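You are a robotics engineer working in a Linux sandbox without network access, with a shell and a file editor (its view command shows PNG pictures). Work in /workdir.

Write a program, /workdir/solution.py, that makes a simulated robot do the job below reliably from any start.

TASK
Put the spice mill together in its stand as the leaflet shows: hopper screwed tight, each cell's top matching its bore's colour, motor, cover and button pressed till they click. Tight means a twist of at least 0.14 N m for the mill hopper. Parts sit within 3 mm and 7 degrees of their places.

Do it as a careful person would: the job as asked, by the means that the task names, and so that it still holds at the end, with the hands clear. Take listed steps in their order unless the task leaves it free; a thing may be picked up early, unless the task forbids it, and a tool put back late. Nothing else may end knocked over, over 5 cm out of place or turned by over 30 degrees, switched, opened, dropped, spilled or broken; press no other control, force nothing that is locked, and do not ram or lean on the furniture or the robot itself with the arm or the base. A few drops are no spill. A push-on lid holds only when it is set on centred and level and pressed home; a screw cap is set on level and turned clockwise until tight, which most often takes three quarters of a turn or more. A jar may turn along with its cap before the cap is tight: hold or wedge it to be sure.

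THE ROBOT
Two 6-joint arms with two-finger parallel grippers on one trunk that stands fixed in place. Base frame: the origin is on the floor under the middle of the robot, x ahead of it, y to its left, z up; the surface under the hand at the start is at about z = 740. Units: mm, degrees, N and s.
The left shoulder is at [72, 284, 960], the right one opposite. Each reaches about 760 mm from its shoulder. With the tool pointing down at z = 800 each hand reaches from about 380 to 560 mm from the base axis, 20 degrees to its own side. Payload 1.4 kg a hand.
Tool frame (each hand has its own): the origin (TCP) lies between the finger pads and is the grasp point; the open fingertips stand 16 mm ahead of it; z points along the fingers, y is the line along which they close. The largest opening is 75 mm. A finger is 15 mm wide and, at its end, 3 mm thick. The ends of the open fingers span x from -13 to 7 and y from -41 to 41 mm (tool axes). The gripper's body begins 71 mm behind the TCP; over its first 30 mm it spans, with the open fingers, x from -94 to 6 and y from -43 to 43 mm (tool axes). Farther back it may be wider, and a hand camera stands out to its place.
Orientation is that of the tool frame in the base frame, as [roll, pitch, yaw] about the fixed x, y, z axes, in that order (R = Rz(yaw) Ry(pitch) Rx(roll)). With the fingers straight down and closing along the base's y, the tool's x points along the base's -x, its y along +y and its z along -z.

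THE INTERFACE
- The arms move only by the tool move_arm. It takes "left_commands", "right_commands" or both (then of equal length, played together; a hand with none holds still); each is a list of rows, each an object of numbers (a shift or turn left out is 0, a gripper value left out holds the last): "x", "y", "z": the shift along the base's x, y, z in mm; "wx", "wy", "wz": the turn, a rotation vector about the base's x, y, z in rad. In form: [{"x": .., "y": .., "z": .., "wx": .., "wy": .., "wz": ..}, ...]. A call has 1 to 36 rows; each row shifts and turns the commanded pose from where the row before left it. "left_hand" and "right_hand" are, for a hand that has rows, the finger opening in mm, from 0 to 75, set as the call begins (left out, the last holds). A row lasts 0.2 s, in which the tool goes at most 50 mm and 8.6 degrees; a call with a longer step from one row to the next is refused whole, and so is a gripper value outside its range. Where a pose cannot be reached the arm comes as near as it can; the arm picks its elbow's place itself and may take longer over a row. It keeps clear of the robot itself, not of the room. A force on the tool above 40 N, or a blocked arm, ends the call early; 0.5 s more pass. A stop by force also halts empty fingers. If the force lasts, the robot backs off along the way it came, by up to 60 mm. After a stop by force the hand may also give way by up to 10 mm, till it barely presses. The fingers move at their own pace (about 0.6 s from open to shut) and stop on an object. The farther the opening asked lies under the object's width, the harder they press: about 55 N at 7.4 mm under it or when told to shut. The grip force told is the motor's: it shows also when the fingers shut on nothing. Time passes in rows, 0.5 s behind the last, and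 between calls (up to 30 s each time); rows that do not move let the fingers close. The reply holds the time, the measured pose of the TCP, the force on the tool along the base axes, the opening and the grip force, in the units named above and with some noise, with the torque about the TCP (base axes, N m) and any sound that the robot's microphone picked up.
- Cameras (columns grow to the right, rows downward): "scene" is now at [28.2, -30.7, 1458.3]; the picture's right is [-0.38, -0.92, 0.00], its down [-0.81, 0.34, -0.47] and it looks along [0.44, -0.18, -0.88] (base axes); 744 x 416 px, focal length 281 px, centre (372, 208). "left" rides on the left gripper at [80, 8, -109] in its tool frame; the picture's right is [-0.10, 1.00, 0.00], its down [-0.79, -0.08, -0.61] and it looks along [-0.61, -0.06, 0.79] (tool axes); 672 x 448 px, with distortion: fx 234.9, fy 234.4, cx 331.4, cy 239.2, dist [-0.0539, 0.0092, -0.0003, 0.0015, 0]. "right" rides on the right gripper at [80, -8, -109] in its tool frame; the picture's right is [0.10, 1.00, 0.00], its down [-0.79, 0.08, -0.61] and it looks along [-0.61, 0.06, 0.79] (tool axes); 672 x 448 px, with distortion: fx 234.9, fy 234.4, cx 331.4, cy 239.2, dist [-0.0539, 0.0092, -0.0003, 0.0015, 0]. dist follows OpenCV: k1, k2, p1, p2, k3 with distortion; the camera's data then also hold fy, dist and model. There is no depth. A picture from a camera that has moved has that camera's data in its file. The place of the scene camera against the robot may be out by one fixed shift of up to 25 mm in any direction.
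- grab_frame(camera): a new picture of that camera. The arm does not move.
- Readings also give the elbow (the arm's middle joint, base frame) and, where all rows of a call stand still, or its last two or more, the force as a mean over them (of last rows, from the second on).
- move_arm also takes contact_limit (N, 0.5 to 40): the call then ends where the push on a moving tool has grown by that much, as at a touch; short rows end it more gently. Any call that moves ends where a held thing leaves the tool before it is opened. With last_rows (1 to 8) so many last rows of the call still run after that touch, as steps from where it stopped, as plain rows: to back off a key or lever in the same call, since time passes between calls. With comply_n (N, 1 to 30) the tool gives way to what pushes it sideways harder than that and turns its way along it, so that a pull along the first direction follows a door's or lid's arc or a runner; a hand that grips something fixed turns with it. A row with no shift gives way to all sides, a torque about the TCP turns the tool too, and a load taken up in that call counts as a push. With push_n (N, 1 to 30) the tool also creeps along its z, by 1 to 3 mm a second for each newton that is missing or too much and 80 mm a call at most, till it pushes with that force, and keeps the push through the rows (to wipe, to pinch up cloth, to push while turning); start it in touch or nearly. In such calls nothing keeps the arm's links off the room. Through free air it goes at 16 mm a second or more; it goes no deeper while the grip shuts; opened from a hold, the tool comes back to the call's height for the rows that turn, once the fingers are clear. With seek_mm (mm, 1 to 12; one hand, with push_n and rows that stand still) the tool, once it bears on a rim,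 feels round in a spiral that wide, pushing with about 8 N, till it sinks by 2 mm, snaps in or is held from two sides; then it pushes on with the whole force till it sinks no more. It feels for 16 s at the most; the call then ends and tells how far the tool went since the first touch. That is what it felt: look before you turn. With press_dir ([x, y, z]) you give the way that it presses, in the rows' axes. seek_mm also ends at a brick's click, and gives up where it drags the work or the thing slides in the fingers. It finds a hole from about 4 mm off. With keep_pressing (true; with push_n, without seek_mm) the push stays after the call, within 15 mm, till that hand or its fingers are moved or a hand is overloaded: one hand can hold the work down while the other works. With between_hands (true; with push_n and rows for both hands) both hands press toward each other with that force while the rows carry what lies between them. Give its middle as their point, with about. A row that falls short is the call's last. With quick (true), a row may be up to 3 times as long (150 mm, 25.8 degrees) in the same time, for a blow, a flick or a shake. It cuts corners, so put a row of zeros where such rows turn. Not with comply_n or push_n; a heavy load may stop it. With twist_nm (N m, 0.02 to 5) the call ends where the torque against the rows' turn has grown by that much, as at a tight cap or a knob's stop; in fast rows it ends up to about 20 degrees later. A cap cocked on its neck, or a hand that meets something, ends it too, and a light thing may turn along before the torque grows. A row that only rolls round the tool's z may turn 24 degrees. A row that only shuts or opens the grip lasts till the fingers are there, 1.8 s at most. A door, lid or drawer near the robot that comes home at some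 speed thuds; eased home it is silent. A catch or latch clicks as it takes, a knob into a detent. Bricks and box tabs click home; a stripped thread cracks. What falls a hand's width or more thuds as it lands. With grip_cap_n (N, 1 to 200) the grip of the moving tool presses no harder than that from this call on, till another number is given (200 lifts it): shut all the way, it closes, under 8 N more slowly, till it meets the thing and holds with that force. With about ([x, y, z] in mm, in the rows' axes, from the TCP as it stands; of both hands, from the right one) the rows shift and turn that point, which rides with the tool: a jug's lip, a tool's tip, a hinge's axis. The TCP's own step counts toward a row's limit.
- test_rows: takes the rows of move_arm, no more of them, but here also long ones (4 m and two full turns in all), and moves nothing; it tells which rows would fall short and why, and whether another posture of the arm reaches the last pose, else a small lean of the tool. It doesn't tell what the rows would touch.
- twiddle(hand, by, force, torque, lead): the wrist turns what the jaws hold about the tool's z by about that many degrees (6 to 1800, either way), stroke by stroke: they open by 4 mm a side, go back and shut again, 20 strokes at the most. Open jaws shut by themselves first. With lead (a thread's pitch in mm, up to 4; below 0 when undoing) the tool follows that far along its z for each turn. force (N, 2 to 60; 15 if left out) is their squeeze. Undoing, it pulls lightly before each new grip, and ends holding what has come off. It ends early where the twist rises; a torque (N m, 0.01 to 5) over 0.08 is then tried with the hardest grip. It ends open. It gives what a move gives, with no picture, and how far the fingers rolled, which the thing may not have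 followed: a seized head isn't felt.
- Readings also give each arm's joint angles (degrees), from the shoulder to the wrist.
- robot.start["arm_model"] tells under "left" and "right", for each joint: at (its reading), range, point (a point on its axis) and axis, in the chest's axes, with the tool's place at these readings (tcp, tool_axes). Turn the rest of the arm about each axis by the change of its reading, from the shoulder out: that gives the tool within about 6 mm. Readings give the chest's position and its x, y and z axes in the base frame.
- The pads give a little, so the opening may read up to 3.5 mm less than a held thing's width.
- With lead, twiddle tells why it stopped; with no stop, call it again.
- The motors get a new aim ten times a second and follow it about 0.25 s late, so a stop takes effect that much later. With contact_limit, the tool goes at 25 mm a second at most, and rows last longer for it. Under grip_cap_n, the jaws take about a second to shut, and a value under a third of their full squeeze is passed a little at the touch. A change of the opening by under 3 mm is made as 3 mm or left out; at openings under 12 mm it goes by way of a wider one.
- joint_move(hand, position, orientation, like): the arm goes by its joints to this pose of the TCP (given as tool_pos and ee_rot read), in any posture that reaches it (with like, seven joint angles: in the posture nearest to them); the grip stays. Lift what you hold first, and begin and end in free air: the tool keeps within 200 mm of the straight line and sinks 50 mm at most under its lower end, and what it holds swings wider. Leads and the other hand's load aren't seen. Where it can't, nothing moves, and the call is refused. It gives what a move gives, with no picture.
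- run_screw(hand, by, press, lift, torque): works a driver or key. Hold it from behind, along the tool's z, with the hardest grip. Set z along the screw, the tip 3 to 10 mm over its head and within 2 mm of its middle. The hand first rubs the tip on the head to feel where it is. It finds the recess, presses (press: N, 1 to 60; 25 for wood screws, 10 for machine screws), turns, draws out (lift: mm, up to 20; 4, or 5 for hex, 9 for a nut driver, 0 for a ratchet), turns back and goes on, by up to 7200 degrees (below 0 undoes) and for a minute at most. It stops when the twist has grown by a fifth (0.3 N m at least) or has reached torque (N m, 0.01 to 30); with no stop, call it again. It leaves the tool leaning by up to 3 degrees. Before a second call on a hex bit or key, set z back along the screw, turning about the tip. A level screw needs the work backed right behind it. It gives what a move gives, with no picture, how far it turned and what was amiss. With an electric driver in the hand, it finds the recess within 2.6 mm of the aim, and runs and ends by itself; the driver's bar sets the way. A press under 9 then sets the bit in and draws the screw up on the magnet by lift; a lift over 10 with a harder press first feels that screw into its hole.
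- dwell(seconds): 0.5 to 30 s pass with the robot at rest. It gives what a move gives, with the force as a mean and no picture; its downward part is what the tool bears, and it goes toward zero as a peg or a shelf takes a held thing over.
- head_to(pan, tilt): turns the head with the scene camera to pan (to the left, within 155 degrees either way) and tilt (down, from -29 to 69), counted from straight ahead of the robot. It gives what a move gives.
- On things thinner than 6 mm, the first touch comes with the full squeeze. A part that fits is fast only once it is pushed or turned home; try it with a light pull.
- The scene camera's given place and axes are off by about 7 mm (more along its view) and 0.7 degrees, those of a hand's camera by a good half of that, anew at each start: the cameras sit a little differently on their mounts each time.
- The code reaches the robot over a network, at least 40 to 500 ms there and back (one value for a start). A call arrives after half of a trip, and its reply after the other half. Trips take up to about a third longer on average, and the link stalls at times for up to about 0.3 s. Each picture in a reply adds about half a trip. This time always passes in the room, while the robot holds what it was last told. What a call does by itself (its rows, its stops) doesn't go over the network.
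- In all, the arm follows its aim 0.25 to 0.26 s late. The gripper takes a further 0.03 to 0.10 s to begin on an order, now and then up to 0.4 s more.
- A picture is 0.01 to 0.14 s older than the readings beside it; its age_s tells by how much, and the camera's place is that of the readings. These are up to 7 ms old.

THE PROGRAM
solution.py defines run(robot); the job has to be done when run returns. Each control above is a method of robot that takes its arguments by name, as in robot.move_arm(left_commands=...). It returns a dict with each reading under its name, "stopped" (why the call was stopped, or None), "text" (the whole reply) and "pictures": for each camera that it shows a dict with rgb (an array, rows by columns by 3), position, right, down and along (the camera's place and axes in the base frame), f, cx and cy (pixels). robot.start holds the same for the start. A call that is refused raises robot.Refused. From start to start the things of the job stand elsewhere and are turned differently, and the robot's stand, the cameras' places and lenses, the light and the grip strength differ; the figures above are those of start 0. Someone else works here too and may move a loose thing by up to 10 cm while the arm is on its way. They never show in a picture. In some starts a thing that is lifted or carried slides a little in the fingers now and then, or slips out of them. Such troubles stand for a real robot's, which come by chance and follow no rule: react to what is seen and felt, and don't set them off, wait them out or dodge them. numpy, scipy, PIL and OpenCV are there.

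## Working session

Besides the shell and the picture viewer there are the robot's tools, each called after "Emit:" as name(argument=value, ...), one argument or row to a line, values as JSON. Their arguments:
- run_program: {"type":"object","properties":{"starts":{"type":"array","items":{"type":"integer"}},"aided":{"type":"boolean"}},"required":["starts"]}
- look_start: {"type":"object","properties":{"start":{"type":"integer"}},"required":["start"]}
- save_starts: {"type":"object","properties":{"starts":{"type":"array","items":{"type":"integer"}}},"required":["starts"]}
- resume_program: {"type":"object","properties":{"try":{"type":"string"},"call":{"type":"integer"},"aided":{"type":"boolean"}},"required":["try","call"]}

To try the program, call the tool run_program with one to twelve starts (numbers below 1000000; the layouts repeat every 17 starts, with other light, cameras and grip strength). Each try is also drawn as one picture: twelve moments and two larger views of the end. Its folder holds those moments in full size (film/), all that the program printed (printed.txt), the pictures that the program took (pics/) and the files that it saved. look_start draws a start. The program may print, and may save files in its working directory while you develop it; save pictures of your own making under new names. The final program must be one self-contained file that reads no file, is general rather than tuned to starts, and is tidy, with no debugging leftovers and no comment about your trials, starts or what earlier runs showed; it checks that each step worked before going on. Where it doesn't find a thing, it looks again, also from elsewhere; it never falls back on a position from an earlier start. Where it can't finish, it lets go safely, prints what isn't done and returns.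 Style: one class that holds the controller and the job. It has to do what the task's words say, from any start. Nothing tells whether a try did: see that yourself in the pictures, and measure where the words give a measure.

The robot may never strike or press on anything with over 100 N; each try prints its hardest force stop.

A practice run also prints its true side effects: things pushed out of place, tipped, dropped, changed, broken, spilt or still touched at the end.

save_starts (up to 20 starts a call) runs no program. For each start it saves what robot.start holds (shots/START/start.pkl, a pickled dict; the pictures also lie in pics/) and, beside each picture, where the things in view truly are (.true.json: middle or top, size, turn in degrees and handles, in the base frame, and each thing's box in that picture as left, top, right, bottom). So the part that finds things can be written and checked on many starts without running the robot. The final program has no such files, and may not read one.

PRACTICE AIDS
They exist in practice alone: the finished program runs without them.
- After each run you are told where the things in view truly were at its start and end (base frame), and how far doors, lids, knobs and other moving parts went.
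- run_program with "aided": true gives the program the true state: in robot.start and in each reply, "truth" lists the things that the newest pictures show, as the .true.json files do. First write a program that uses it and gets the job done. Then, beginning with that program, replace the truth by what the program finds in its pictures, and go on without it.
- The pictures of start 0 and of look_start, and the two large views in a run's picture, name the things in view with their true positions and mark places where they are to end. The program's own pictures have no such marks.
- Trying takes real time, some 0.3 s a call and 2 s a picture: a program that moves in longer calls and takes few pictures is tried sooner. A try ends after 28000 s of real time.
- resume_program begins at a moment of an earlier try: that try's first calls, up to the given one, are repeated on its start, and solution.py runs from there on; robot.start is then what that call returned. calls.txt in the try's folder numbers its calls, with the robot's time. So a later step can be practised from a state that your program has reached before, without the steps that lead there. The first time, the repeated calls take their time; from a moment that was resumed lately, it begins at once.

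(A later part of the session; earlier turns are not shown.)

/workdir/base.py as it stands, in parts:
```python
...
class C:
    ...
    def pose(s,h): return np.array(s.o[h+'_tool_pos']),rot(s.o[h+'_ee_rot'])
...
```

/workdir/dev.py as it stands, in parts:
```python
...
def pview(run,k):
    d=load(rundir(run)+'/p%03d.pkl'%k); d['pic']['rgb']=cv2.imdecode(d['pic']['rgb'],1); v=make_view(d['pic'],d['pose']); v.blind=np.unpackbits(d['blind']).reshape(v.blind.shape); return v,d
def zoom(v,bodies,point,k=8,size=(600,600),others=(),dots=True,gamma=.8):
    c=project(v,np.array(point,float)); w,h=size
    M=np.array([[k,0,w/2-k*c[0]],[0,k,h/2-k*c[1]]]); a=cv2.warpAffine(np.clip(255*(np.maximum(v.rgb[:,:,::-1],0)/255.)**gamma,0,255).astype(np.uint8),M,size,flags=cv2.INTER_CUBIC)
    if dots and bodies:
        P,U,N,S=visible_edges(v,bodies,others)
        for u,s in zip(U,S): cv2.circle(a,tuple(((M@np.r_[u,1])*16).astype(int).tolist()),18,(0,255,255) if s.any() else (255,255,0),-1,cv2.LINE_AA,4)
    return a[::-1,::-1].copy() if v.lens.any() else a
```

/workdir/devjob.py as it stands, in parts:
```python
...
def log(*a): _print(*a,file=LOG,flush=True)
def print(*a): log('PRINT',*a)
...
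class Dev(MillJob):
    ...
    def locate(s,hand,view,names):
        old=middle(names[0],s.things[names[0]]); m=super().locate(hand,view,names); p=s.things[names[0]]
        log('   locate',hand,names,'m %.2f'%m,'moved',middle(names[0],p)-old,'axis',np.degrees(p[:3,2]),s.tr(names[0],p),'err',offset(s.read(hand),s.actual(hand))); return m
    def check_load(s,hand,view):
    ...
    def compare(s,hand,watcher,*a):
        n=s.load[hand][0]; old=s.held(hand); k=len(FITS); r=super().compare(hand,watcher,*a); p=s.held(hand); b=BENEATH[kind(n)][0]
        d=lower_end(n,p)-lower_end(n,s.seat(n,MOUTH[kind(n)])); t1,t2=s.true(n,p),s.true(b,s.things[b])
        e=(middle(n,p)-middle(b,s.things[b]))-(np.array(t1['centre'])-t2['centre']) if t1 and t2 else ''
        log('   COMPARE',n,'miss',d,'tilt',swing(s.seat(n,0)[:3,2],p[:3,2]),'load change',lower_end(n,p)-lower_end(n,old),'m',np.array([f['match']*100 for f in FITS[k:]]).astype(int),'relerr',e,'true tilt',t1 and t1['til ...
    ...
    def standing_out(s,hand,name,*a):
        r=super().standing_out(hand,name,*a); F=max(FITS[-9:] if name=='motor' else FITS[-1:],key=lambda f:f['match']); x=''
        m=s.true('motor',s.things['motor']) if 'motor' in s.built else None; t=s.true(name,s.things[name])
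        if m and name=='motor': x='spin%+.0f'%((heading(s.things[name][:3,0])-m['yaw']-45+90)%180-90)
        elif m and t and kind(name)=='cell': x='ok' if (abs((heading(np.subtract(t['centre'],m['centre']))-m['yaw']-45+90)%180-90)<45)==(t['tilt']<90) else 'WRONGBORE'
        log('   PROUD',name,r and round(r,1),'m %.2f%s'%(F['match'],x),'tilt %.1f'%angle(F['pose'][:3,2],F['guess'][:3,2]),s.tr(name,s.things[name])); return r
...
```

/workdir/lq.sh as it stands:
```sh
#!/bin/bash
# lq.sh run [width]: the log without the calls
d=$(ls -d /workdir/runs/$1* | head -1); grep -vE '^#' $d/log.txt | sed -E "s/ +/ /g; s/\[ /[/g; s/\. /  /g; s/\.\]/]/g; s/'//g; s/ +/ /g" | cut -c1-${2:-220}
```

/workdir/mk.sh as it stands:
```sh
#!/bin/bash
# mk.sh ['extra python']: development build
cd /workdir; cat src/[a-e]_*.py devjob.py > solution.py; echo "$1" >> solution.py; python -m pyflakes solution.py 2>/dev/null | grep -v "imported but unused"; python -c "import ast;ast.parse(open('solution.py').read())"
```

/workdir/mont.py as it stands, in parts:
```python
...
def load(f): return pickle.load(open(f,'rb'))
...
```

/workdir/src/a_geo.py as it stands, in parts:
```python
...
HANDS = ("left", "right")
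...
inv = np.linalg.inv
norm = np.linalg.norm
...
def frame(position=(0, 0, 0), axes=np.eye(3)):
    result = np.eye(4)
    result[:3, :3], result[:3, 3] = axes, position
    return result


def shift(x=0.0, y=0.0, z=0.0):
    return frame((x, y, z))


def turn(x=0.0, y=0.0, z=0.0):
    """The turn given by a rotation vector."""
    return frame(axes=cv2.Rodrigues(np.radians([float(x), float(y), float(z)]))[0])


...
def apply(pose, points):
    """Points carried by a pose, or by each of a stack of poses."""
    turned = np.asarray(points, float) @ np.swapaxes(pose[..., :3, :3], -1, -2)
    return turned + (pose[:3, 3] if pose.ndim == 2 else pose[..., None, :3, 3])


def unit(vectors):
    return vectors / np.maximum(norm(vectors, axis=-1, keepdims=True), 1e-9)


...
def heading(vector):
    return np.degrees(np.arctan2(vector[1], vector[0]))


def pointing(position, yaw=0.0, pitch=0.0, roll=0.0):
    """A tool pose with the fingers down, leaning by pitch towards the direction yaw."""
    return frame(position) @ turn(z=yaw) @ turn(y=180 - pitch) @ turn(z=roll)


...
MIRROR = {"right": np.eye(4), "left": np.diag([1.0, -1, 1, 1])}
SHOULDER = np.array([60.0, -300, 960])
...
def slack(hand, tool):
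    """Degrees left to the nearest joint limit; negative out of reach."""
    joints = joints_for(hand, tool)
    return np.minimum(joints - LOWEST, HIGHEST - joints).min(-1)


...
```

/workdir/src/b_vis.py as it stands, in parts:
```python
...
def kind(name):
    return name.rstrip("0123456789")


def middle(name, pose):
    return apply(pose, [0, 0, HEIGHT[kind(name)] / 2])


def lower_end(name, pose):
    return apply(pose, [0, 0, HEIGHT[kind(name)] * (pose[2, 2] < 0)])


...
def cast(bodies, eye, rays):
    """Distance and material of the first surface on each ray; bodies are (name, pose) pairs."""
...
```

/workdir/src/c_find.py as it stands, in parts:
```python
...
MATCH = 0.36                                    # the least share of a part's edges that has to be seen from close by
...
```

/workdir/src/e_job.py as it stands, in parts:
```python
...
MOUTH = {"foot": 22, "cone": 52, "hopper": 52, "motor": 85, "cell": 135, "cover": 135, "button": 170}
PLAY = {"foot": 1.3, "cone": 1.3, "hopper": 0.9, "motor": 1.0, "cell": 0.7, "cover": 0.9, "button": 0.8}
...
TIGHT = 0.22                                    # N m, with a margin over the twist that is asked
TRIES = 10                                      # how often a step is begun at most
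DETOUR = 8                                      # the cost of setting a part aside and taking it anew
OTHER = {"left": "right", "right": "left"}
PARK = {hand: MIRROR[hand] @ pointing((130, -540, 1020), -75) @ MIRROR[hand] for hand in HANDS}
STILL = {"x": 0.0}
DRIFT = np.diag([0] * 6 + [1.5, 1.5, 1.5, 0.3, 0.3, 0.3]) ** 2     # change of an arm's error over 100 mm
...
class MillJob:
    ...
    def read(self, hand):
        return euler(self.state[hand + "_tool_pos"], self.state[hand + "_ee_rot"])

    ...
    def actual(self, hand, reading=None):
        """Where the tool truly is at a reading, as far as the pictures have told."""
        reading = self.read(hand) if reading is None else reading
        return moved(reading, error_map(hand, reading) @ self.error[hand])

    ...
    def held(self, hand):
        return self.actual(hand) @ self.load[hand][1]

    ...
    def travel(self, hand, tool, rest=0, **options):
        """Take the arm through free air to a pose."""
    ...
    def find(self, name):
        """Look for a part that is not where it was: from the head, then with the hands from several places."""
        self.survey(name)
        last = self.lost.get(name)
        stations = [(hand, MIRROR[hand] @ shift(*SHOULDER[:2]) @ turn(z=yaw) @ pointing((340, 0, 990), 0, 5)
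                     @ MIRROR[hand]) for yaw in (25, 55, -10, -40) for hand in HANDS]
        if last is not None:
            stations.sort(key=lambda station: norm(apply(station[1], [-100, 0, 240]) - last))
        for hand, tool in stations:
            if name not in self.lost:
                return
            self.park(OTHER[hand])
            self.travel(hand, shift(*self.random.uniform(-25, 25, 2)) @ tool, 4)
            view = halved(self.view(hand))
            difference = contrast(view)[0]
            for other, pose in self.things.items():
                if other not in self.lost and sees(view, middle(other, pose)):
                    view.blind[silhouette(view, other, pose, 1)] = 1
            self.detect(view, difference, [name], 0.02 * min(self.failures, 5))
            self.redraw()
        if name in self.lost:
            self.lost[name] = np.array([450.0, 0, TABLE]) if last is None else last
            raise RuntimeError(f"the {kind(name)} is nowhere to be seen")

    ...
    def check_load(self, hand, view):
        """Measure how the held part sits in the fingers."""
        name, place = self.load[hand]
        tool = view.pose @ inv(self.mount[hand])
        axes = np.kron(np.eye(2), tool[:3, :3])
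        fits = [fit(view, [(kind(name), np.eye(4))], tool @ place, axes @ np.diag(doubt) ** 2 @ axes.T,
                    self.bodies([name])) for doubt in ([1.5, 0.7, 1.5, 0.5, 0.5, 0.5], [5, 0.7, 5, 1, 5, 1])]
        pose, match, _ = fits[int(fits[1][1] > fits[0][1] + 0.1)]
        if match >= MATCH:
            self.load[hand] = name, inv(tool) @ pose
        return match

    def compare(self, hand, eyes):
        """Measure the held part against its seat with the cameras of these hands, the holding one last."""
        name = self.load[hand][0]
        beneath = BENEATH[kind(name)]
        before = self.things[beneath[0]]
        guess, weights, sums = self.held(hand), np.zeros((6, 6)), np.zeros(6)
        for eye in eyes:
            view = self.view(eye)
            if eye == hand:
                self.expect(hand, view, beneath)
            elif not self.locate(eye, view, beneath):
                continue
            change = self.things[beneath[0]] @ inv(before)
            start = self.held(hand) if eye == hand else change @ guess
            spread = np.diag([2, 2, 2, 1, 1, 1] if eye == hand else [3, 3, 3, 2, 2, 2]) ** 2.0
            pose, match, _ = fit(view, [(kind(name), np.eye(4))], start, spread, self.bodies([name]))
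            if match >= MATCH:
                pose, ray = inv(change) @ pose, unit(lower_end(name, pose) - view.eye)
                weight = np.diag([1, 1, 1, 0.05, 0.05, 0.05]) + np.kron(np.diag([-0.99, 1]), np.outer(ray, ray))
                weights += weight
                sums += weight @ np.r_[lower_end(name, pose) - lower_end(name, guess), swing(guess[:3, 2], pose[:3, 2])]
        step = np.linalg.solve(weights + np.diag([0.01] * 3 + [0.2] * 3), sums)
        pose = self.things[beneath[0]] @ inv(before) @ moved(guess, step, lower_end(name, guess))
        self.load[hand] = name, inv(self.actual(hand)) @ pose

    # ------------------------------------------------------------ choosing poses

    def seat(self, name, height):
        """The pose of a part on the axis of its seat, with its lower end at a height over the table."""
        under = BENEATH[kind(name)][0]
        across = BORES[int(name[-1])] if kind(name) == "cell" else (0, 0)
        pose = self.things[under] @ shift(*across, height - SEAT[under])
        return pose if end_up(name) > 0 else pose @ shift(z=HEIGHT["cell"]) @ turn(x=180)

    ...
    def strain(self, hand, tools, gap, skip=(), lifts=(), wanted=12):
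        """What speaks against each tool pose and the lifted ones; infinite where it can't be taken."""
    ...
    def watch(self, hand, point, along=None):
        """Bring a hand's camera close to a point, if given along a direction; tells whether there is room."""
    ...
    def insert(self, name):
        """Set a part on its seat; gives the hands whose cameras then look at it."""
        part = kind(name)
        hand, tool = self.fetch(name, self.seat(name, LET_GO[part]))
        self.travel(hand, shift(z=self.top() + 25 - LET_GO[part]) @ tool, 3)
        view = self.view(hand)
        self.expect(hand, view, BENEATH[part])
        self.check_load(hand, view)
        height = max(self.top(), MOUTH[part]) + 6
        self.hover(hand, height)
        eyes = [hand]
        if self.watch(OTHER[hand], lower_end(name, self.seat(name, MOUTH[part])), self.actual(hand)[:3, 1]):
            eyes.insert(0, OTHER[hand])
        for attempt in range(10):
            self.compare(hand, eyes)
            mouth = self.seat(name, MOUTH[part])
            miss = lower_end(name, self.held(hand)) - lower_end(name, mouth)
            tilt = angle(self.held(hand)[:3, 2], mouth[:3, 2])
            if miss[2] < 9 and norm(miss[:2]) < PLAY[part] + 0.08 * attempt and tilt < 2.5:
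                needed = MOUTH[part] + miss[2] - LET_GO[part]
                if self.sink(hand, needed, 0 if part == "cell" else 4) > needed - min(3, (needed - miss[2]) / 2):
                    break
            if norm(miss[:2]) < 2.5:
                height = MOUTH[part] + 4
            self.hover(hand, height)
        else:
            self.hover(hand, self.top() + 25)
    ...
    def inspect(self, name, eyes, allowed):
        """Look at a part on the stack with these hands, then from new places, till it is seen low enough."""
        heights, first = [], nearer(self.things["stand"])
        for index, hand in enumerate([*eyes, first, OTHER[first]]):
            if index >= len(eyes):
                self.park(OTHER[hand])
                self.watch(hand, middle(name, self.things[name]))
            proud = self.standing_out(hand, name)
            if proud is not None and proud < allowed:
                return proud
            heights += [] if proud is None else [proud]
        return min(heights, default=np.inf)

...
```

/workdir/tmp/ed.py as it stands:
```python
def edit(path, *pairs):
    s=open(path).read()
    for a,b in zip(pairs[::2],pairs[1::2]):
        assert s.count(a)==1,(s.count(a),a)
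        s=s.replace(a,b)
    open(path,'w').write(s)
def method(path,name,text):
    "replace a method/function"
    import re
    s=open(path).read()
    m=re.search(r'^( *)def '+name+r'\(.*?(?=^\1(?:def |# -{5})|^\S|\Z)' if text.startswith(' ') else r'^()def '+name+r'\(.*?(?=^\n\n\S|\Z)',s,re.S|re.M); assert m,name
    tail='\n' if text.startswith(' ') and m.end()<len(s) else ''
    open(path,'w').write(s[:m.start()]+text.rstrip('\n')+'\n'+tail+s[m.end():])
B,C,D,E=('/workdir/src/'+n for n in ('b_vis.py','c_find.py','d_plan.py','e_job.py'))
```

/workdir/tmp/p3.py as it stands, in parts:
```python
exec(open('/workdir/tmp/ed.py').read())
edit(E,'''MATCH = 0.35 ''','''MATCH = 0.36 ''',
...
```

```bash
cd /workdir && ./lq.sh 039_start5 220 | sed -n '/STEP cell0/,/STEP cell1/p' | grep -E "load cell|COMPARE|SINK|PROUD|PRINT|plan" | sed -E 's/truth.*est-truth/e/; s/load change \[[^]]*\]//' | cut -c1-150; grep -B4 "SINK" runs/039_start5/log.txt | sed -n '/cell0/,$p' | head -24 | cut -c1-220
```

```text
 plan cell0 left pitch 0 yaw -19 0.0s
 plan cell0 left pitch 10 yaw -15 0.0s
 load cell0 m 0.64 (0.64 0.64) change [0.5 -0.1 0.3 -0 0.1 -0.1] axis [55.4 -14.5 -0.4] e [-0.1 1.8 0.6]
 plan cell0 left pitch -30 yaw -96 0.0s
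 plan cell0 left pitch -30 yaw -96 0.0s
 load cell0 m 0.86 (0.86 0.88) change [1.7 0.1 0.9 -0.1 -0.1 0.1] axis [-6.6 -56.9 0.4] e [-1.8 2.9 1.2]
 load cell0 m 0.68 (0.68 0.69) change [0.5 -0.2 -0.6 -0 -0.1 0 ] axis [0.2 -0.2 57.3] e [1.8 -3.9 -1.4]
 COMPARE cell0 miss [-1.8 1.3 6.1] tilt [-0 0.2 0 ]  m [73 32 73 79] relerr [-0.6 2.7 -1.9] true tilt 2
 COMPARE cell0 miss [-0.4 0.5 3.9] tilt [0.2 -0.3 -0 ]  m [72 34 73 78] relerr [-0.5 2.8 -1.1] true tilt 2
 SINK needed 13.9 gone 5.9
 COMPARE cell0 miss [-0.6 0.5 4.7] tilt [0.2 0.1 -0 ]  m [71 34 73 73] relerr [-1.5 3.9 -1.4] true tilt 2
 SINK needed 14.7 gone 5.8
 COMPARE cell0 miss [-0.4 1.2 4.7] tilt [0.2 0.2 -0 ]  m [72 33 72 73] relerr [-1.2 5.5 -1.3] true tilt 2
 COMPARE cell0 miss [2.3 -4.4 2.8] tilt [0.5 0.2 -0 ]  m [71 36 73 73] relerr [0.4 -0.2 -1.3] true tilt 1
 COMPARE cell0 miss [-1.6 1.9 4.1] tilt [-0 0.3 -0 ]  m [72 33 73 74] relerr [-0.5 1.4 -1.9] true tilt 1
 COMPARE cell0 miss [1.2 -2.4 3.2] tilt [0.1 0 -0 ]  m [72 38 72 79] relerr [0.2 -0.9 -2.9] true tilt 1
 COMPARE cell0 miss [-0.7 1.6 5.6] tilt [-0 -0.1 0 ]  m [72 34 73 77] relerr [-0.8 1.1 -1.4] true tilt 0
 COMPARE cell0 miss [0.9 -1.9 3.8] tilt [-0 -0.1 0 ]  m [71 39 73 76] relerr [-0 -1.4 -3.2] true tilt 0
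 COMPARE cell0 miss [-1.7 2.1 5.8] tilt [0.1 0.3 -0 ]  m [71 32 73 78] relerr [-0.6 1.5 -2.2] true tilt 1
PRINT Trouble: the cell does not go into its seat.
 plan cell0 left pitch -30 yaw 34 0.0s
 plan cell0 left pitch -20 yaw 33 0.0s
 load cell0 m 0.83 (0.83 0.84) change [0.9 -0 0.9 -0.1 -0.1 0.1] axis [48.4 30.7 0.4] e [-2.2 -2 0.4]
 load cell0 m 0.69 (0.69 0.72) change [-0.1 0.5 0.2 0 0 -0.1] axis [0.3 -0.6 57.3] e [1.9 -4.3 -2.3]
 COMPARE cell0 miss [-1.4 0 5.4] tilt [0.2 0.1 -0 ]  m [68 37 71 73] relerr [-0.4 -0.5 -2.6] true tilt 1
 COMPARE cell0 miss [-0.6 -0 7 ] tilt [-0.1 0.1 0 ]  m [68 43 71 73] relerr [0.3 -0.3 -0.1] true tilt 0
 SINK needed 17.0 gone 17.0
 PROUD cell0 0.3 m 0.64ok tilt 0.5 e [2 -2.3 -0.4]
   COMPARE cell0 miss [-0.4  0.5  3.9] tilt [ 0.2 -0.3 -0. ] load change [-0.3  0.8 -0.1] m [72 34 73 78] relerr [-0.5  2.8 -1.1] true tilt 2
#240 t502  left=11 contact_limit=4.0 [330.0 -50.9 918.4] [-176.2 60.0 113.5] F[0.3 -0.2 0.4] T[0.0 -0.04 0.03] g13.0/52.2 stopped in row 11 (left hand): CONTACT
#241 t504  left=7 contact_limit=4.0 [332.4 -53.0 918.3] [-177.0 61.1 112.8] F[-1.1 -0.1 -0.6] T[0.0 0.01 0.01] g13.0/51.7 stopped in row 6 (left hand): CONTACT
   SINK needed 13.9 gone 5.9
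--
   locate left ['motor'] m 0.74 moved [ 0.6  0.4 -0. ] axis [ 0.2  0.1 57.3] truth [320. -67. 846.] t0 y16.0 est-truth [ 1.8 -2.7 -0.2] err [-2.  -5.1  3.7 -0.3 -2.7  2. ]
   COMPARE cell0 miss [-0.6  0.5  4.7] tilt [ 0.2  0.1 -0. ] load change [-0.8  1.2  0.4] m [71 34 73 73] relerr [-1.5  3.9 -1.4] true tilt 2
#247 t511  left=11 contact_limit=4.0 [330.8 -51.9 919.0] [-175.7 60.3 113.9] F[-0.8 0.5 -0.2] T[-0.03 -0.03 -0.01] g13.0/51.7 stopped in row 11 (left hand): CONTACT
#248 t513  left=8 contact_limit=4.0 [333.2 -54.2 918.7] [-176.7 61.6 113.0] F[-0.8 -0.9 1.1] T[-0.02 -0.01 -0.01] g13.0/52.1 stopped in row 7 (left hand): CONTACT
   SINK needed 14.7 gone 5.8
--
#321 grab left pic 85
   locate left ['motor'] m 0.72 moved [ 1.2  0.8 -0.1] axis [ 0.2  0.2 57.3] truth [320. -67. 846.] t0 y15.0 est-truth [ 2.  -1.6 -0.2] err [-1.7 -4.5  3.4  0.  -2.2  2.5]
   COMPARE cell0 miss [-0.6 -0.   7. ] tilt [-0.1  0.1  0. ] load change [0.1 0.9 2.1] m [68 43 71 73] relerr [ 0.3 -0.3 -0.1] true tilt 0
#322 t609  left=13 contact_limit=4.0 [327.2 -42.9 907.2] [-173.0 69.2 106.3] F[0.4 0.1 -0.4] T[0.03 0.02 0.01] g13.0/52.0
   SINK needed 17.0 gone 17.0
--
#387 grab left pic 104
   locate left ['motor'] m 0.69 moved [-0.3 -0.2  0. ] axis [ 0.3  0.4 57.3] truth [320. -67. 846.] t0 y15.0 est-truth [ 0.4 -3.2 -0.3] err [-0.4 -6.4 -0.6  0.4 -2.9  2.2]
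   COMPARE cell1 miss [ 0.3 -0.6  2.2] tilt [-0.5 -0.1  0. ] load change [-0.2 -0.4 -0.9] m [65 61 68 84] relerr [ 0.8  0.5 -1.7] true tilt 1
#388 t709  left=10 contact_limit=4.0 [317.5 -64.5 915.6] [-175.5 60.8 83.9] F[0.9 0.3 0.5] T[0.02 0.01 0.0] g12.7/52.0
   SINK needed 12.2 gone 10.4
--
#431 grab left pic 117
```

```bash
cd /workdir && cat > tmp/g4.py <<'EOF'
exec(open('dev.py').read())
out=[]; ks=[]
for f in sorted(glob.glob('runs/039_start5/p*.pkl')):
    x=load(f)
    if x['step']=='cell0' and x['hand']=='right' and x['load']['left']: ks.append(x['k'])
print(ks)
for k in (ks[1],ks[2],ks[4],ks[-1]):
    v,x=pview('039_start5',k); t=x['fits'][-1]; v.pose=t['cam']; v.eye=v.pose[:3,3]; kn='cell'; print(norm(v.eye-t['pose'][:3,3]))
    out.append(np.vstack([zoom(v,[(kn,t['pose'])],middle(kn,t['guess'])+[0,0,-10],3.5,(350,350),others=t['others'],dots=d) for d in (0,1)]))
cv2.imwrite('tmp/a.png',np.hstack(out))
EOF
python tmp/g4.py
```

```text
[57, 59, 61, 63, 65, 67, 69, 71, 73, 75, 82, 84]
218.01017508172717
217.17681448590628
217.83788908995518
221.1265435196131
```

View /workdir/tmp/a.png

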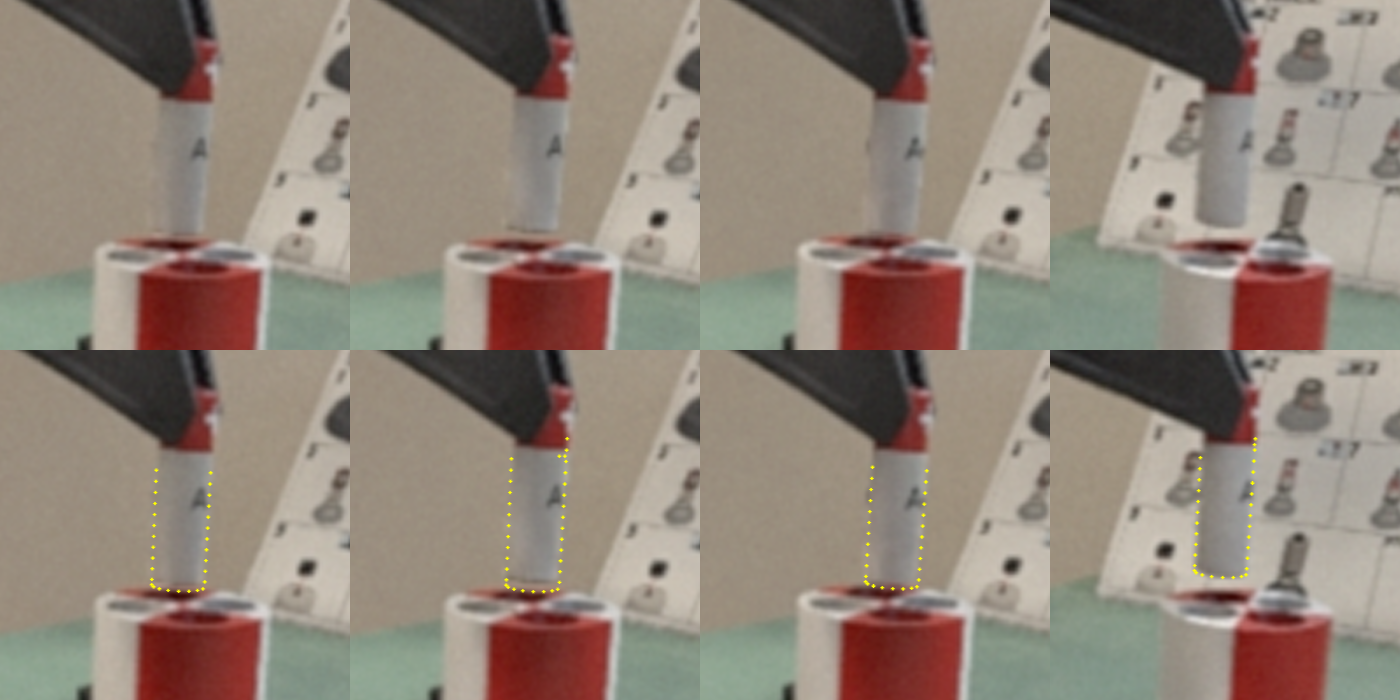

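```bash
cd /workdir && python - <<'EOF'
exec(open('/workdir/tmp/ed.py').read())
edit(E,'''        """Measure the held part against its seat with the cameras of these hands, the holding one last."""''',
'''        """Measure the held part against its seat with these hands' cameras, the holding one last; gives those that saw it."""''',
'''guess, weights, sums = self.held(hand), np.zeros((6, 6)), np.zeros(6)''','''guess, weights, sums, saw = self.held(hand), np.zeros((6, 6)), np.zeros(6), []''',
'''            if match >= MATCH:
                pose, ray = inv''','''            if match >= 0.7 * MATCH:
                saw.append(eye)
                pose, ray = inv''',
'''np.diag([0.01] * 3 + [0.2] * 3), sums)''','''np.diag([0.03] * 3 + [0.2] * 3), sums)''',
'''        self.load[hand] = name, inv(self.actual(hand)) @ pose

    # ---''','''        self.load[hand] = name, inv(self.actual(hand)) @ pose
        return saw

    # ---''',
'''        eyes = [hand]
        if self.watch(OTHER[hand], lower_end(name, self.seat(name, MOUTH[part])), self.actual(hand)[:3, 1]):
            eyes.insert(0, OTHER[hand])
        for attempt in range(10):
            self.compare(hand, eyes)
            mouth''','''        eyes, saw = [hand], []
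        for attempt in range(12):
            if attempt == 6 or attempt < 3 and OTHER[hand] not in saw:
                if self.watch(OTHER[hand], lower_end(name, self.seat(name, MOUTH[part])), self.actual(hand)[:3, 1]):
                    eyes = [OTHER[hand], hand]
            saw = self.compare(hand, eyes)
            mouth''',
'''            if miss[2] < 9 and norm(miss[:2]) < PLAY[part] + 0.08 * attempt and tilt < 2.5:''',
'''            sure = saw == eyes or attempt > 1
            if sure and miss[2] < 9 and norm(miss[:2]) < PLAY[part] + 0.07 * attempt and tilt < 2.5:''',
'''                self.watch(hand, middle(name, self.things[name]))
            proud''','''                if kind(name) == "cell":
                    self.watch(hand, middle(name, self.things[name]) + [0, 0, 20], slant=5)
                else:
                    self.watch(hand, middle(name, self.things[name]))
            proud''',
'TRIES = 10 ','TRIES = 14 ')
method(E,'watch','''    def watch(self, hand, point, along=None, slant=32):
        """Take a hand's camera to a new place close to a point, if given along a direction; tells whether it could."""
        ways = np.array([(yaw, pitch, distance) for yaw in range(0, 360, 10) for pitch in range(0, 51, 10)
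                         for distance in (70, 90, 120, 160)])
        tools = np.array([pointing(point, yaw, pitch) @ frame(distance * unit(self.mount[hand][:3, 3]))
                          for yaw, pitch, distance in ways])
        eyes = (tools @ self.mount[hand])[:, :3, 3]
        cost = self.strain(hand, tools, 75, wanted=32) + ((ways[:, 1] - slant) / 20) ** 2 + ways[:, 2] / 35
        cost += 5 * (norm(eyes - (self.actual(hand) @ self.mount[hand])[:3, 3], axis=1) < 60)
        if along is not None:
            cost += 8 * np.sin(np.radians(ways[:, 0] - heading(along))) ** 2
        loose = [(kind(name), pose) for name, pose in self.things.items() if name not in self.built + ["stand"]]
        for index in np.argsort(cost)[:20]:
            sight = point - eyes[index]
            if np.isfinite(cost[index]) and cast(loose, eyes[index], unit(sight)[None])[0][0] > norm(sight):
                self.travel(hand, tools[index], 3, **{hand + "_hand": 75.0})
                return True
        return False
''')
edit(E,'''        stations = [(hand, MIRROR[hand] @ shift(*SHOULDER[:2]) @ turn(z=yaw) @ pointing((340, 0, 990), 0, 5)
                     @ MIRROR[hand]) for yaw in (25, 55, -10, -40) for hand in HANDS]
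        if last is not None:
            stations.sort(key=lambda station: norm(apply(station[1], [-100, 0, 240]) - last))
''','''        stations = [(hand, MIRROR[hand] @ tool @ MIRROR[hand]) for tool in LOOKOUTS for hand in HANDS]
        if last is not None:
            stations.sort(key=lambda station: norm(apply(station[1], [-100, 0, 220]) - last))
''','''STILL = {''','''LOOKOUTS = [shift(*SHOULDER[:2]) @ turn(z=yaw) @ pointing((reach, 0, height), 0, pitch)
            for yaw, reach, height, pitch in ((25, 340, 990, 5), (55, 340, 990, 5), (-10, 340, 990, 5),
                                              (-40, 340, 990, 5), (35, 320, 920, -30), (-20, 270, 920, -30))]
STILL = {''')
s=open('devjob.py').read()
s=s.replace("""m=super().locate(hand,view,names); p=s.things[names[0]]
        log('   locate',hand,names,'m %.2f'%m,""","""k=len(FITS); m=super().locate(hand,view,names); p=s.things[names[0]]
        log('   locate',hand,names,'m %.2f'%max(f['match'] for f in FITS[k:]),'' if m else 'NOMATCH',""")
s=s.replace("r=super().standing_out(hand,name,*a); F=max(FITS[-9:] if name=='motor' else FITS[-1:],key=lambda f:f['match']); x=''","k=len(FITS); r=super().standing_out(hand,name,*a); F=max(FITS[k+1:] or FITS[-1:],key=lambda f:f['match']); x=''")
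open('devjob.py','w').write(s)
EOF
./mk.sh; python - <<'EOF'
exec(open('/workdir/dev.py').read())
print([round(float(slack('right',t))) for t in LOOKOUTS])
EOF
cat ls.py
```

```text
[11, 11, 11, 11, -14, -4]
import sys,glob,re
for run in sys.argv[1:]:
  for d in sorted(glob.glob(f'/workdir/runs/{run}*')):
    print('==',d.split('/')[-1]); out=''; n=0; tb=False
    for l in open(d+'/log.txt'):
        l=re.sub(r' +',' ',l.strip()).replace("'",'').replace('[ ','[')
        if l.startswith('#'):
            c=l.split()[0]
            if 'force' in l.lower() and 'contact_limit' not in l: out+=f' FORCE{c}'
        elif l.startswith('STEP'): print(out[:420]); out=l.split()[1]+':'; last=None
        elif l.startswith('plan'):
            p=l.split(); t=p[2][0].upper()+p[4]
            if not out.endswith(t): out+=' '+t
        elif l.startswith('COMPARE'): n+=1
        elif l.startswith('SINK'): p=l.split(); out+=f' c{n} sink{float(p[4])-float(p[2]):+.0f}'; n=0
        elif l.startswith('PROUD'): p=l.split(); out+=f' proud {p[2]}/{p[4]} '+(re.search(r'truth \[\S+ \S+ (\S+?)\.?\] (t\S+)',l).expand(r'z\1 \2') if 'truth' in l else '')
        elif l.startswith('DETECT'): t=(' D' if ' scene ' in l else ' d')+re.search(r'lost (\[.*?\])',l).group(1).replace(' ',''); out+='' if t==' D[]' or out.endswith(t) else t
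        elif l.startswith('AT'): out+=(f' c{n}' if n else '')+f' {c} <'+l[3:].replace(' < ','<')+'>'; n=0
        elif l.startswith('PRINT') and ':' in l: out+=' !'+l.split(':',1)[1]
        elif l.startswith('Traceback'): tb=True
        elif l.startswith('END'): print(out[:420]); out=l
        elif tb and not l.startswith(('locate','load')): out=out[-250:]+' | '+l
    print(out)
```

Emit:
run_program(
  starts=[2,3,4,11,12,13,14,15,16,7],
  aided=true,
)

```text
start 2: the program ran to its end; ended at 1232 s after 538 calls; force stops 0; side effects: none; picture: runs/041_start2/film.png
truly, at the start (base frame, mm): mill stand middle [632.0, 31.0, 751.0], turned -50.0 degrees; mill foot middle [489.0, 76.0, 762.0], turned 12.0 degrees; grinding cone middle [398.0, 95.0, 773.0], turned -33.0 degrees; battery cell middle [454.0, -63.0, 755.0], turned -86.0 degrees; battery cell middle [456.0, -97.0, 755.0], turned -86.0 degrees; battery cell middle [459.0, -131.0, 755.0], turned -86.0 degrees; battery cell middle [461.0, -165.0, 755.0], turned -86.0 degrees; mill hopper middle [481.0, 167.0, 760.0], turned 43.0 degrees; motor unit middle [596.0, -182.0, 769.0], turned -134.0 degrees; mill cover middle [599.0, 160.0, 765.0], turned 168.0 degrees; mill button middle [283.0, 137.0, 747.0], turned -101.0 degrees; cell rest middle [457.0, -114.0, 747.0], turned -86.0 degrees; whipping paddle middle [480.0, -335.0, 769.0], turned -75.0 degrees; drive spindle middle [450.0, -433.0, 777.0], turned -90.0 degrees; paddle knob middle [450.0, -500.0, 748.0], turned 180.0 degrees; processor lid middle [650.0, -315.0, 765.0], turned 180.0 degrees
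truly, at the end (base frame, mm): mill stand middle [323.0, -43.0, 751.0], turned -80.0 degrees; mill foot middle [322.0, -43.0, 770.0], turned 9.0 degrees; grinding cone middle [322.0, -43.0, 793.0], turned -87.0 degrees; mill hopper middle [322.0, -43.0, 804.0], turned 151.0 degrees; motor unit middle [322.0, -43.0, 846.0], turned -97.0 degrees; mill cover middle [322.0, -43.0, 869.0], turned 93.0 degrees; mill button middle [322.0, -43.0, 909.0], turned -93.0 degrees; food pusher middle [450.0, -569.0, 767.0], turned -90.0 degrees; drive spindle middle [450.0, -433.0, 777.0], turned -90.0 degrees; paddle knob middle [450.0, -500.0, 748.0], turned 180.0 degrees
built 11

start 3: the program ran to its end; ended at 659 s after 158 calls; force stops 0; side effects: fp pusher tipped; fp pusher was pushed out of place; picture: runs/041_start3/film.png
truly, at the start (base frame, mm): mill stand middle [615.0, 106.0, 751.0], turned -17.0 degrees; mill foot middle [597.0, -120.0, 762.0], turned -29.0 degrees; grinding cone middle [331.0, 270.0, 773.0], turned 163.0 degrees; battery cell middle [492.0, 16.0, 755.0], turned -95.0 degrees; battery cell middle [489.0, -18.0, 755.0], turned -95.0 degrees; battery cell middle [486.0, -52.0, 755.0], turned -95.0 degrees; battery cell middle [483.0, -86.0, 755.0], turned -95.0 degrees; mill hopper middle [541.0, 228.0, 760.0], turned 3.0 degrees; motor unit middle [355.0, 185.0, 769.0], turned 57.0 degrees; mill cover middle [354.0, -65.0, 765.0], turned 165.0 degrees; mill button middle [497.0, 110.0, 747.0], turned 0.0 degrees; drive spindle middle [450.0, -383.0, 777.0], turned -90.0 degrees; paddle knob middle [450.0, -450.0, 748.0], turned 180.0 degrees; food pusher middle [450.0, -519.0, 767.0], turned -90.0 degrees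; whipping paddle middle [480.0, -285.0, 769.0], turned -75.0 degrees; processor base middle [575.0, -471.0, 807.0], turned -90.0 degrees
truly, at the end (base frame, mm): mill stand middle [333.0, 69.0, 751.0], turned -19.0 degrees; mill foot middle [556.0, -162.0, 766.0], turned -2.0 degrees; grinding cone middle [331.0, 270.0, 773.0], turned 163.0 degrees; battery cell middle [484.0, 0.0, 755.0], turned -94.0 degrees; battery cell middle [484.0, -34.0, 755.0], turned -94.0 degrees; battery cell middle [480.0, -68.0, 755.0], turned -95.0 degrees; battery cell middle [477.0, -102.0, 755.0], turned -95.0 degrees; mill hopper middle [541.0, 228.0, 760.0], turned 3.0 degrees; motor unit middle [355.0, 185.0, 769.0], turned 57.0 degrees; mill cover middle [354.0, -65.0, 765.0], turned 165.0 degrees; mill button middle [495.0, 112.0, 747.0], turned -2.0 degrees; food pusher middle [432.0, -555.0, 759.0], turned -51.0 degrees; paddle knob middle [450.0, -450.0, 748.0], turned 180.0 degrees; drive spindle middle [450.0, -383.0, 777.0], turned -90.0 degrees
built 1

start 4: the program ran to its end; ended at 1149 s after 536 calls; force stops 0; side effects: none; picture: runs/041_start4/film.png
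truly, at the start (base frame, mm): mill stand middle [588.0, 339.0, 751.0], turned 92.0 degrees; mill foot middle [640.0, 151.0, 762.0], turned -152.0 degrees; grinding cone middle [428.0, 331.0, 773.0], turned -102.0 degrees; battery cell middle [393.0, 142.0, 755.0], turned -66.0 degrees; battery cell middle [407.0, 111.0, 755.0], turned -66.0 degrees; battery cell middle [421.0, 80.0, 755.0], turned -66.0 degrees; battery cell middle [436.0, 49.0, 755.0], turned -66.0 degrees; mill hopper middle [582.0, 64.0, 760.0], turned 133.0 degrees; motor unit middle [540.0, 186.0, 769.0], turned 100.0 degrees; mill cover middle [571.0, -49.0, 765.0], turned -151.0 degrees; mill button middle [488.0, 301.0, 747.0], turned 110.0 degrees; drive spindle middle [450.0, -383.0, 777.0], turned -90.0 degrees; paddle knob middle [450.0, -450.0, 748.0], turned 180.0 degrees; whipping paddle middle [480.0, -285.0, 769.0], turned -75.0 degrees; food pusher middle [450.0, -519.0, 767.0], turned -90.0 degrees; processor base middle [575.0, -471.0, 807.0], turned -90.0 degrees
truly, at the end (base frame, mm): mill stand middle [319.0, -49.0, 751.0], turned 48.0 degrees; mill foot middle [318.0, -50.0, 770.0], turned 123.0 degrees; grinding cone middle [318.0, -50.0, 793.0], turned -158.0 degrees; mill hopper middle [318.0, -50.0, 804.0], turned -65.0 degrees; motor unit middle [318.0, -50.0, 846.0], turned 24.0 degrees; mill cover middle [318.0, -50.0, 869.0], turned -130.0 degrees; mill button middle [318.0, -50.0, 909.0], turned 110.0 degrees; food pusher middle [450.0, -519.0, 767.0], turned -90.0 degrees; paddle knob middle [450.0, -450.0, 748.0], turned 180.0 degrees; drive spindle middle [450.0, -383.0, 777.0], turned -90.0 degrees
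built 11

start 11: the program ran to its end; ended at 1905 s after 978 calls; force stops 0; side effects: none; picture: runs/041_start11/film.png
truly, at the start (base frame, mm): mill stand middle [647.0, -17.0, 751.0], turned 89.0 degrees; mill foot middle [389.0, 160.0, 762.0], turned -147.0 degrees; grinding cone middle [532.0, 219.0, 773.0], turned -12.0 degrees; battery cell middle [463.0, -89.0, 755.0], turned -108.0 degrees; battery cell middle [453.0, -121.0, 755.0], turned -108.0 degrees; battery cell middle [442.0, -153.0, 755.0], turned -108.0 degrees; battery cell middle [432.0, -186.0, 755.0], turned -108.0 degrees; mill hopper middle [669.0, 163.0, 760.0], turned 83.0 degrees; motor unit middle [577.0, -135.0, 769.0], turned -150.0 degrees; mill cover middle [589.0, -238.0, 765.0], turned -77.0 degrees; mill button middle [445.0, 81.0, 747.0], turned 55.0 degrees; drive spindle middle [450.0, -483.0, 777.0], turned -90.0 degrees; paddle knob middle [450.0, -550.0, 748.0], turned 180.0 degrees; food pusher middle [450.0, -619.0, 767.0], turned -90.0 degrees; whipping paddle middle [480.0, -385.0, 769.0], turned -75.0 degrees; processor base middle [575.0, -571.0, 807.0], turned -90.0 degrees
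truly, at the end (base frame, mm): 
built 1

start 12: the program ran to its end; ended at 1126 s after 547 calls; force stops 0; side effects: none; picture: runs/041_start12/film.png
truly, at the start (base frame, mm): mill stand middle [641.0, 20.0, 751.0], turned 3.0 degrees; mill foot middle [529.0, -4.0, 762.0], turned 18.0 degrees; grinding cone middle [481.0, 154.0, 773.0], turned 94.0 degrees; battery cell middle [470.0, -108.0, 755.0], turned -77.0 degrees; battery cell middle [477.0, -141.0, 755.0], turned -77.0 degrees; battery cell middle [485.0, -175.0, 755.0], turned -77.0 degrees; battery cell middle [492.0, -208.0, 755.0], turned -77.0 degrees; mill hopper middle [556.0, 212.0, 760.0], turned -50.0 degrees; motor unit middle [629.0, -143.0, 769.0], turned -161.0 degrees; mill cover middle [372.0, -58.0, 765.0], turned 10.0 degrees; mill button middle [392.0, 150.0, 747.0], turned -117.0 degrees; cell rest middle [481.0, -158.0, 747.0], turned -77.0 degrees; whipping paddle middle [480.0, -385.0, 769.0], turned -75.0 degrees; drive spindle middle [450.0, -483.0, 777.0], turned -90.0 degrees
truly, at the end (base frame, mm): mill stand middle [318.0, 72.0, 751.0], turned -35.0 degrees; mill foot middle [318.0, 72.0, 770.0], turned 40.0 degrees; mill hopper middle [318.0, 72.0, 804.0], turned 35.0 degrees; motor unit middle [318.0, 72.0, 846.0], turned -132.0 degrees; mill cover middle [318.0, 72.0, 869.0], turned 122.0 degrees; mill button middle [318.0, 72.0, 909.0], turned -115.0 degrees; drive spindle middle [450.0, -483.0, 777.0], turned -90.0 degrees; food pusher middle [450.0, -619.0, 767.0], turned -90.0 degrees; paddle knob middle [450.0, -550.0, 748.0], turned 180.0 degrees
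built 11

start 13: the program ran to its end; ended at 1131 s after 552 calls; force stops 0; side effects: none; picture: runs/041_start13/film.png
truly, at the start (base frame, mm): mill stand middle [568.0, 47.0, 751.0], turned -78.0 degrees; mill foot middle [582.0, 258.0, 762.0], turned 116.0 degrees; grinding cone middle [473.0, 157.0, 773.0], turned -72.0 degrees; battery cell middle [462.0, -70.0, 755.0], turned -95.0 degrees; battery cell middle [460.0, -104.0, 755.0], turned -95.0 degrees; battery cell middle [457.0, -138.0, 755.0], turned -95.0 degrees; battery cell middle [454.0, -172.0, 755.0], turned -95.0 degrees; mill hopper middle [379.0, 196.0, 760.0], turned 131.0 degrees; motor unit middle [691.0, 32.0, 769.0], turned 151.0 degrees; mill cover middle [611.0, -127.0, 765.0], turned 15.0 degrees; mill button middle [343.0, 47.0, 747.0], turned -1.0 degrees; cell rest middle [458.0, -121.0, 747.0], turned -95.0 degrees; whipping paddle middle [480.0, -385.0, 769.0], turned -75.0 degrees; drive spindle middle [450.0, -483.0, 777.0], turned -90.0 degrees
truly, at the end (base frame, mm): mill stand middle [321.0, -64.0, 751.0], turned -112.0 degrees; mill foot middle [321.0, -64.0, 770.0], turned 41.0 degrees; grinding cone middle [320.0, -65.0, 793.0], turned -128.0 degrees; mill hopper middle [321.0, -64.0, 804.0], turned -85.0 degrees; motor unit middle [321.0, -64.0, 846.0], turned 141.0 degrees; mill cover middle [321.0, -64.0, 869.0], turned -124.0 degrees; mill button middle [321.0, -64.0, 909.0], turned 23.0 degrees; drive spindle middle [450.0, -483.0, 777.0], turned -90.0 degrees; food pusher middle [450.0, -619.0, 767.0], turned -90.0 degrees; paddle knob middle [450.0, -550.0, 748.0], turned 180.0 degrees
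built 11

start 14: the program ran to its end; ended at 1139 s after 579 calls; force stops 0; side effects: none; picture: runs/041_start14/film.png
truly, at the start (base frame, mm): mill stand middle [657.0, 84.0, 751.0], turned 7.0 degrees; mill foot middle [644.0, -101.0, 762.0], turned 145.0 degrees; grinding cone middle [356.0, -83.0, 773.0], turned -160.0 degrees; battery cell middle [500.0, -39.0, 755.0], turned -121.0 degrees; battery cell middle [482.0, -68.0, 755.0], turned -121.0 degrees; battery cell middle [465.0, -97.0, 755.0], turned -121.0 degrees; battery cell middle [447.0, -126.0, 755.0], turned -121.0 degrees; mill hopper middle [512.0, 82.0, 760.0], turned 122.0 degrees; motor unit middle [549.0, 194.0, 769.0], turned 1.0 degrees; mill cover middle [619.0, -238.0, 765.0], turned -145.0 degrees; mill button middle [356.0, 77.0, 747.0], turned -35.0 degrees; drive spindle middle [450.0, -483.0, 777.0], turned -90.0 degrees; whipping paddle middle [480.0, -385.0, 769.0], turned -75.0 degrees; paddle knob middle [450.0, -550.0, 748.0], turned 180.0 degrees; cell rest middle [473.0, -83.0, 747.0], turned -121.0 degrees; food pusher middle [450.0, -619.0, 767.0], turned -90.0 degrees
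truly, at the end (base frame, mm): mill stand middle [300.0, 3.0, 751.0], turned -27.0 degrees; mill foot middle [300.0, 3.0, 770.0], turned 161.0 degrees; mill hopper middle [300.0, 3.0, 804.0], turned -88.0 degrees; motor unit middle [300.0, 3.0, 846.0], turned -1.0 degrees; mill cover middle [300.0, 3.0, 869.0], turned -88.0 degrees; mill button middle [300.0, 3.0, 909.0], turned -21.0 degrees; drive spindle middle [450.0, -483.0, 777.0], turned -90.0 degrees; food pusher middle [450.0, -619.0, 767.0], turned -90.0 degrees; paddle knob middle [450.0, -550.0, 748.0], turned 180.0 degrees
built 11

start 15: the program ran to its end; ended at 1206 s after 573 calls; force stops 0; side effects: none; picture: runs/041_start15/film.png
truly, at the start (base frame, mm): mill stand middle [599.0, 17.0, 751.0], turned 24.0 degrees; mill foot middle [358.0, 119.0, 762.0], turned -8.0 degrees; grinding cone middle [404.0, -98.0, 773.0], turned 178.0 degrees; battery cell middle [481.0, 38.0, 755.0], turned -91.0 degrees; battery cell middle [480.0, 4.0, 755.0], turned -91.0 degrees; battery cell middle [480.0, -30.0, 755.0], turned -91.0 degrees; battery cell middle [479.0, -64.0, 755.0], turned -91.0 degrees; mill hopper middle [613.0, 186.0, 760.0], turned 139.0 degrees; motor unit middle [484.0, -195.0, 769.0], turned 114.0 degrees; mill cover middle [633.0, -220.0, 765.0], turned -24.0 degrees; mill button middle [427.0, -277.0, 747.0], turned -108.0 degrees; cell rest middle [480.0, -13.0, 747.0], turned -91.0 degrees; whipping paddle middle [480.0, -385.0, 769.0], turned -75.0 degrees; drive spindle middle [450.0, -483.0, 777.0], turned -90.0 degrees; processor lid middle [650.0, -365.0, 765.0], turned 180.0 degrees; paddle knob middle [450.0, -550.0, 748.0], turned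 180.0 degrees
truly, at the end (base frame, mm): mill stand middle [324.0, -30.0, 751.0], turned -1.0 degrees; mill foot middle [323.0, -30.0, 770.0], turned -60.0 degrees; grinding cone middle [323.0, -30.0, 793.0], turned 148.0 degrees; mill hopper middle [323.0, -30.0, 804.0], turned -72.0 degrees; motor unit middle [323.0, -30.0, 846.0], turned 116.0 degrees; mill cover middle [323.0, -30.0, 869.0], turned -110.0 degrees; mill button middle [323.0, -30.0, 909.0], turned -115.0 degrees; drive spindle middle [450.0, -483.0, 777.0], turned -90.0 degrees; food pusher middle [450.0, -619.0, 767.0], turned -90.0 degrees; paddle knob middle [450.0, -550.0, 748.0], turned 180.0 degrees
built 11

start 16: the program ran to its end; ended at 1820 s after 709 calls; force stops 1, the hardest at 43 N; side effects: none; picture: runs/041_start16/film.png
truly, at the start (base frame, mm): mill stand middle [390.0, 84.0, 751.0], turned -112.0 degrees; mill foot middle [593.0, -15.0, 762.0], turned 179.0 degrees; grinding cone middle [564.0, 186.0, 773.0], turned -58.0 degrees; battery cell middle [361.0, -46.0, 755.0], turned -61.0 degrees; battery cell middle [377.0, -76.0, 755.0], turned -61.0 degrees; battery cell middle [394.0, -105.0, 755.0], turned -61.0 degrees; battery cell middle [411.0, -135.0, 755.0], turned -61.0 degrees; mill hopper middle [551.0, 78.0, 760.0], turned -129.0 degrees; motor unit middle [663.0, -134.0, 769.0], turned -47.0 degrees; mill cover middle [658.0, 152.0, 765.0], turned -11.0 degrees; mill button middle [667.0, 0.0, 747.0], turned -96.0 degrees; cell rest middle [386.0, -91.0, 747.0], turned -61.0 degrees; whipping paddle middle [480.0, -385.0, 769.0], turned -75.0 degrees; drive spindle middle [450.0, -483.0, 777.0], turned -90.0 degrees
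truly, at the end (base frame, mm): mill stand middle [338.0, 92.0, 751.0], turned -130.0 degrees; mill foot middle [416.0, 111.0, 765.0], turned 15.0 degrees; grinding cone middle [400.0, 150.0, 763.0], turned -155.0 degrees; mill hopper middle [408.0, 144.0, 766.0], turned -165.0 degrees; motor unit middle [380.0, 197.0, 765.0], turned 21.0 degrees; mill cover middle [371.0, 219.0, 765.0], turned 21.0 degrees; mill button middle [346.0, -401.0, 752.0], turned 90.0 degrees; drive spindle middle [450.0, -483.0, 777.0], turned -90.0 degrees; food pusher middle [450.0, -619.0, 767.0], turned -90.0 degrees; paddle knob middle [450.0, -550.0, 748.0], turned 180.0 degrees
built 10

start 7: the program ran to its end; ended at 1282 s after 618 calls; force stops 0; side effects: none; picture: runs/041_start7/film.png
truly, at the start (base frame, mm): mill stand middle [309.0, -106.0, 751.0], turned 19.0 degrees; mill foot middle [408.0, 201.0, 762.0], turned 124.0 degrees; grinding cone middle [614.0, 122.0, 773.0], turned 110.0 degrees; battery cell middle [446.0, -29.0, 755.0], turned -70.0 degrees; battery cell middle [457.0, -61.0, 755.0], turned -70.0 degrees; battery cell middle [469.0, -92.0, 755.0], turned -70.0 degrees; battery cell middle [481.0, -124.0, 755.0], turned -70.0 degrees; mill hopper middle [579.0, -54.0, 760.0], turned -105.0 degrees; motor unit middle [588.0, 32.0, 769.0], turned 97.0 degrees; mill cover middle [646.0, -241.0, 765.0], turned -22.0 degrees; mill button middle [552.0, -165.0, 747.0], turned -61.0 degrees; cell rest middle [463.0, -76.0, 747.0], turned -70.0 degrees; whipping paddle middle [480.0, -385.0, 769.0], turned -75.0 degrees; drive spindle middle [450.0, -483.0, 777.0], turned -90.0 degrees
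truly, at the end (base frame, mm): mill stand middle [321.0, 58.0, 751.0], turned 22.0 degrees; mill foot middle [320.0, 57.0, 770.0], turned 69.0 degrees; mill hopper middle [320.0, 57.0, 804.0], turned 50.0 degrees; motor unit middle [320.0, 57.0, 846.0], turned 75.0 degrees; mill cover middle [320.0, 57.0, 869.0], turned -125.0 degrees; mill button middle [320.0, 57.0, 909.0], turned -9.0 degrees; drive spindle middle [450.0, -483.0, 777.0], turned -90.0 degrees; food pusher middle [450.0, -619.0, 767.0], turned -90.0 degrees; paddle knob middle [450.0, -550.0, 748.0], turned 180.0 degrees
built 11
```

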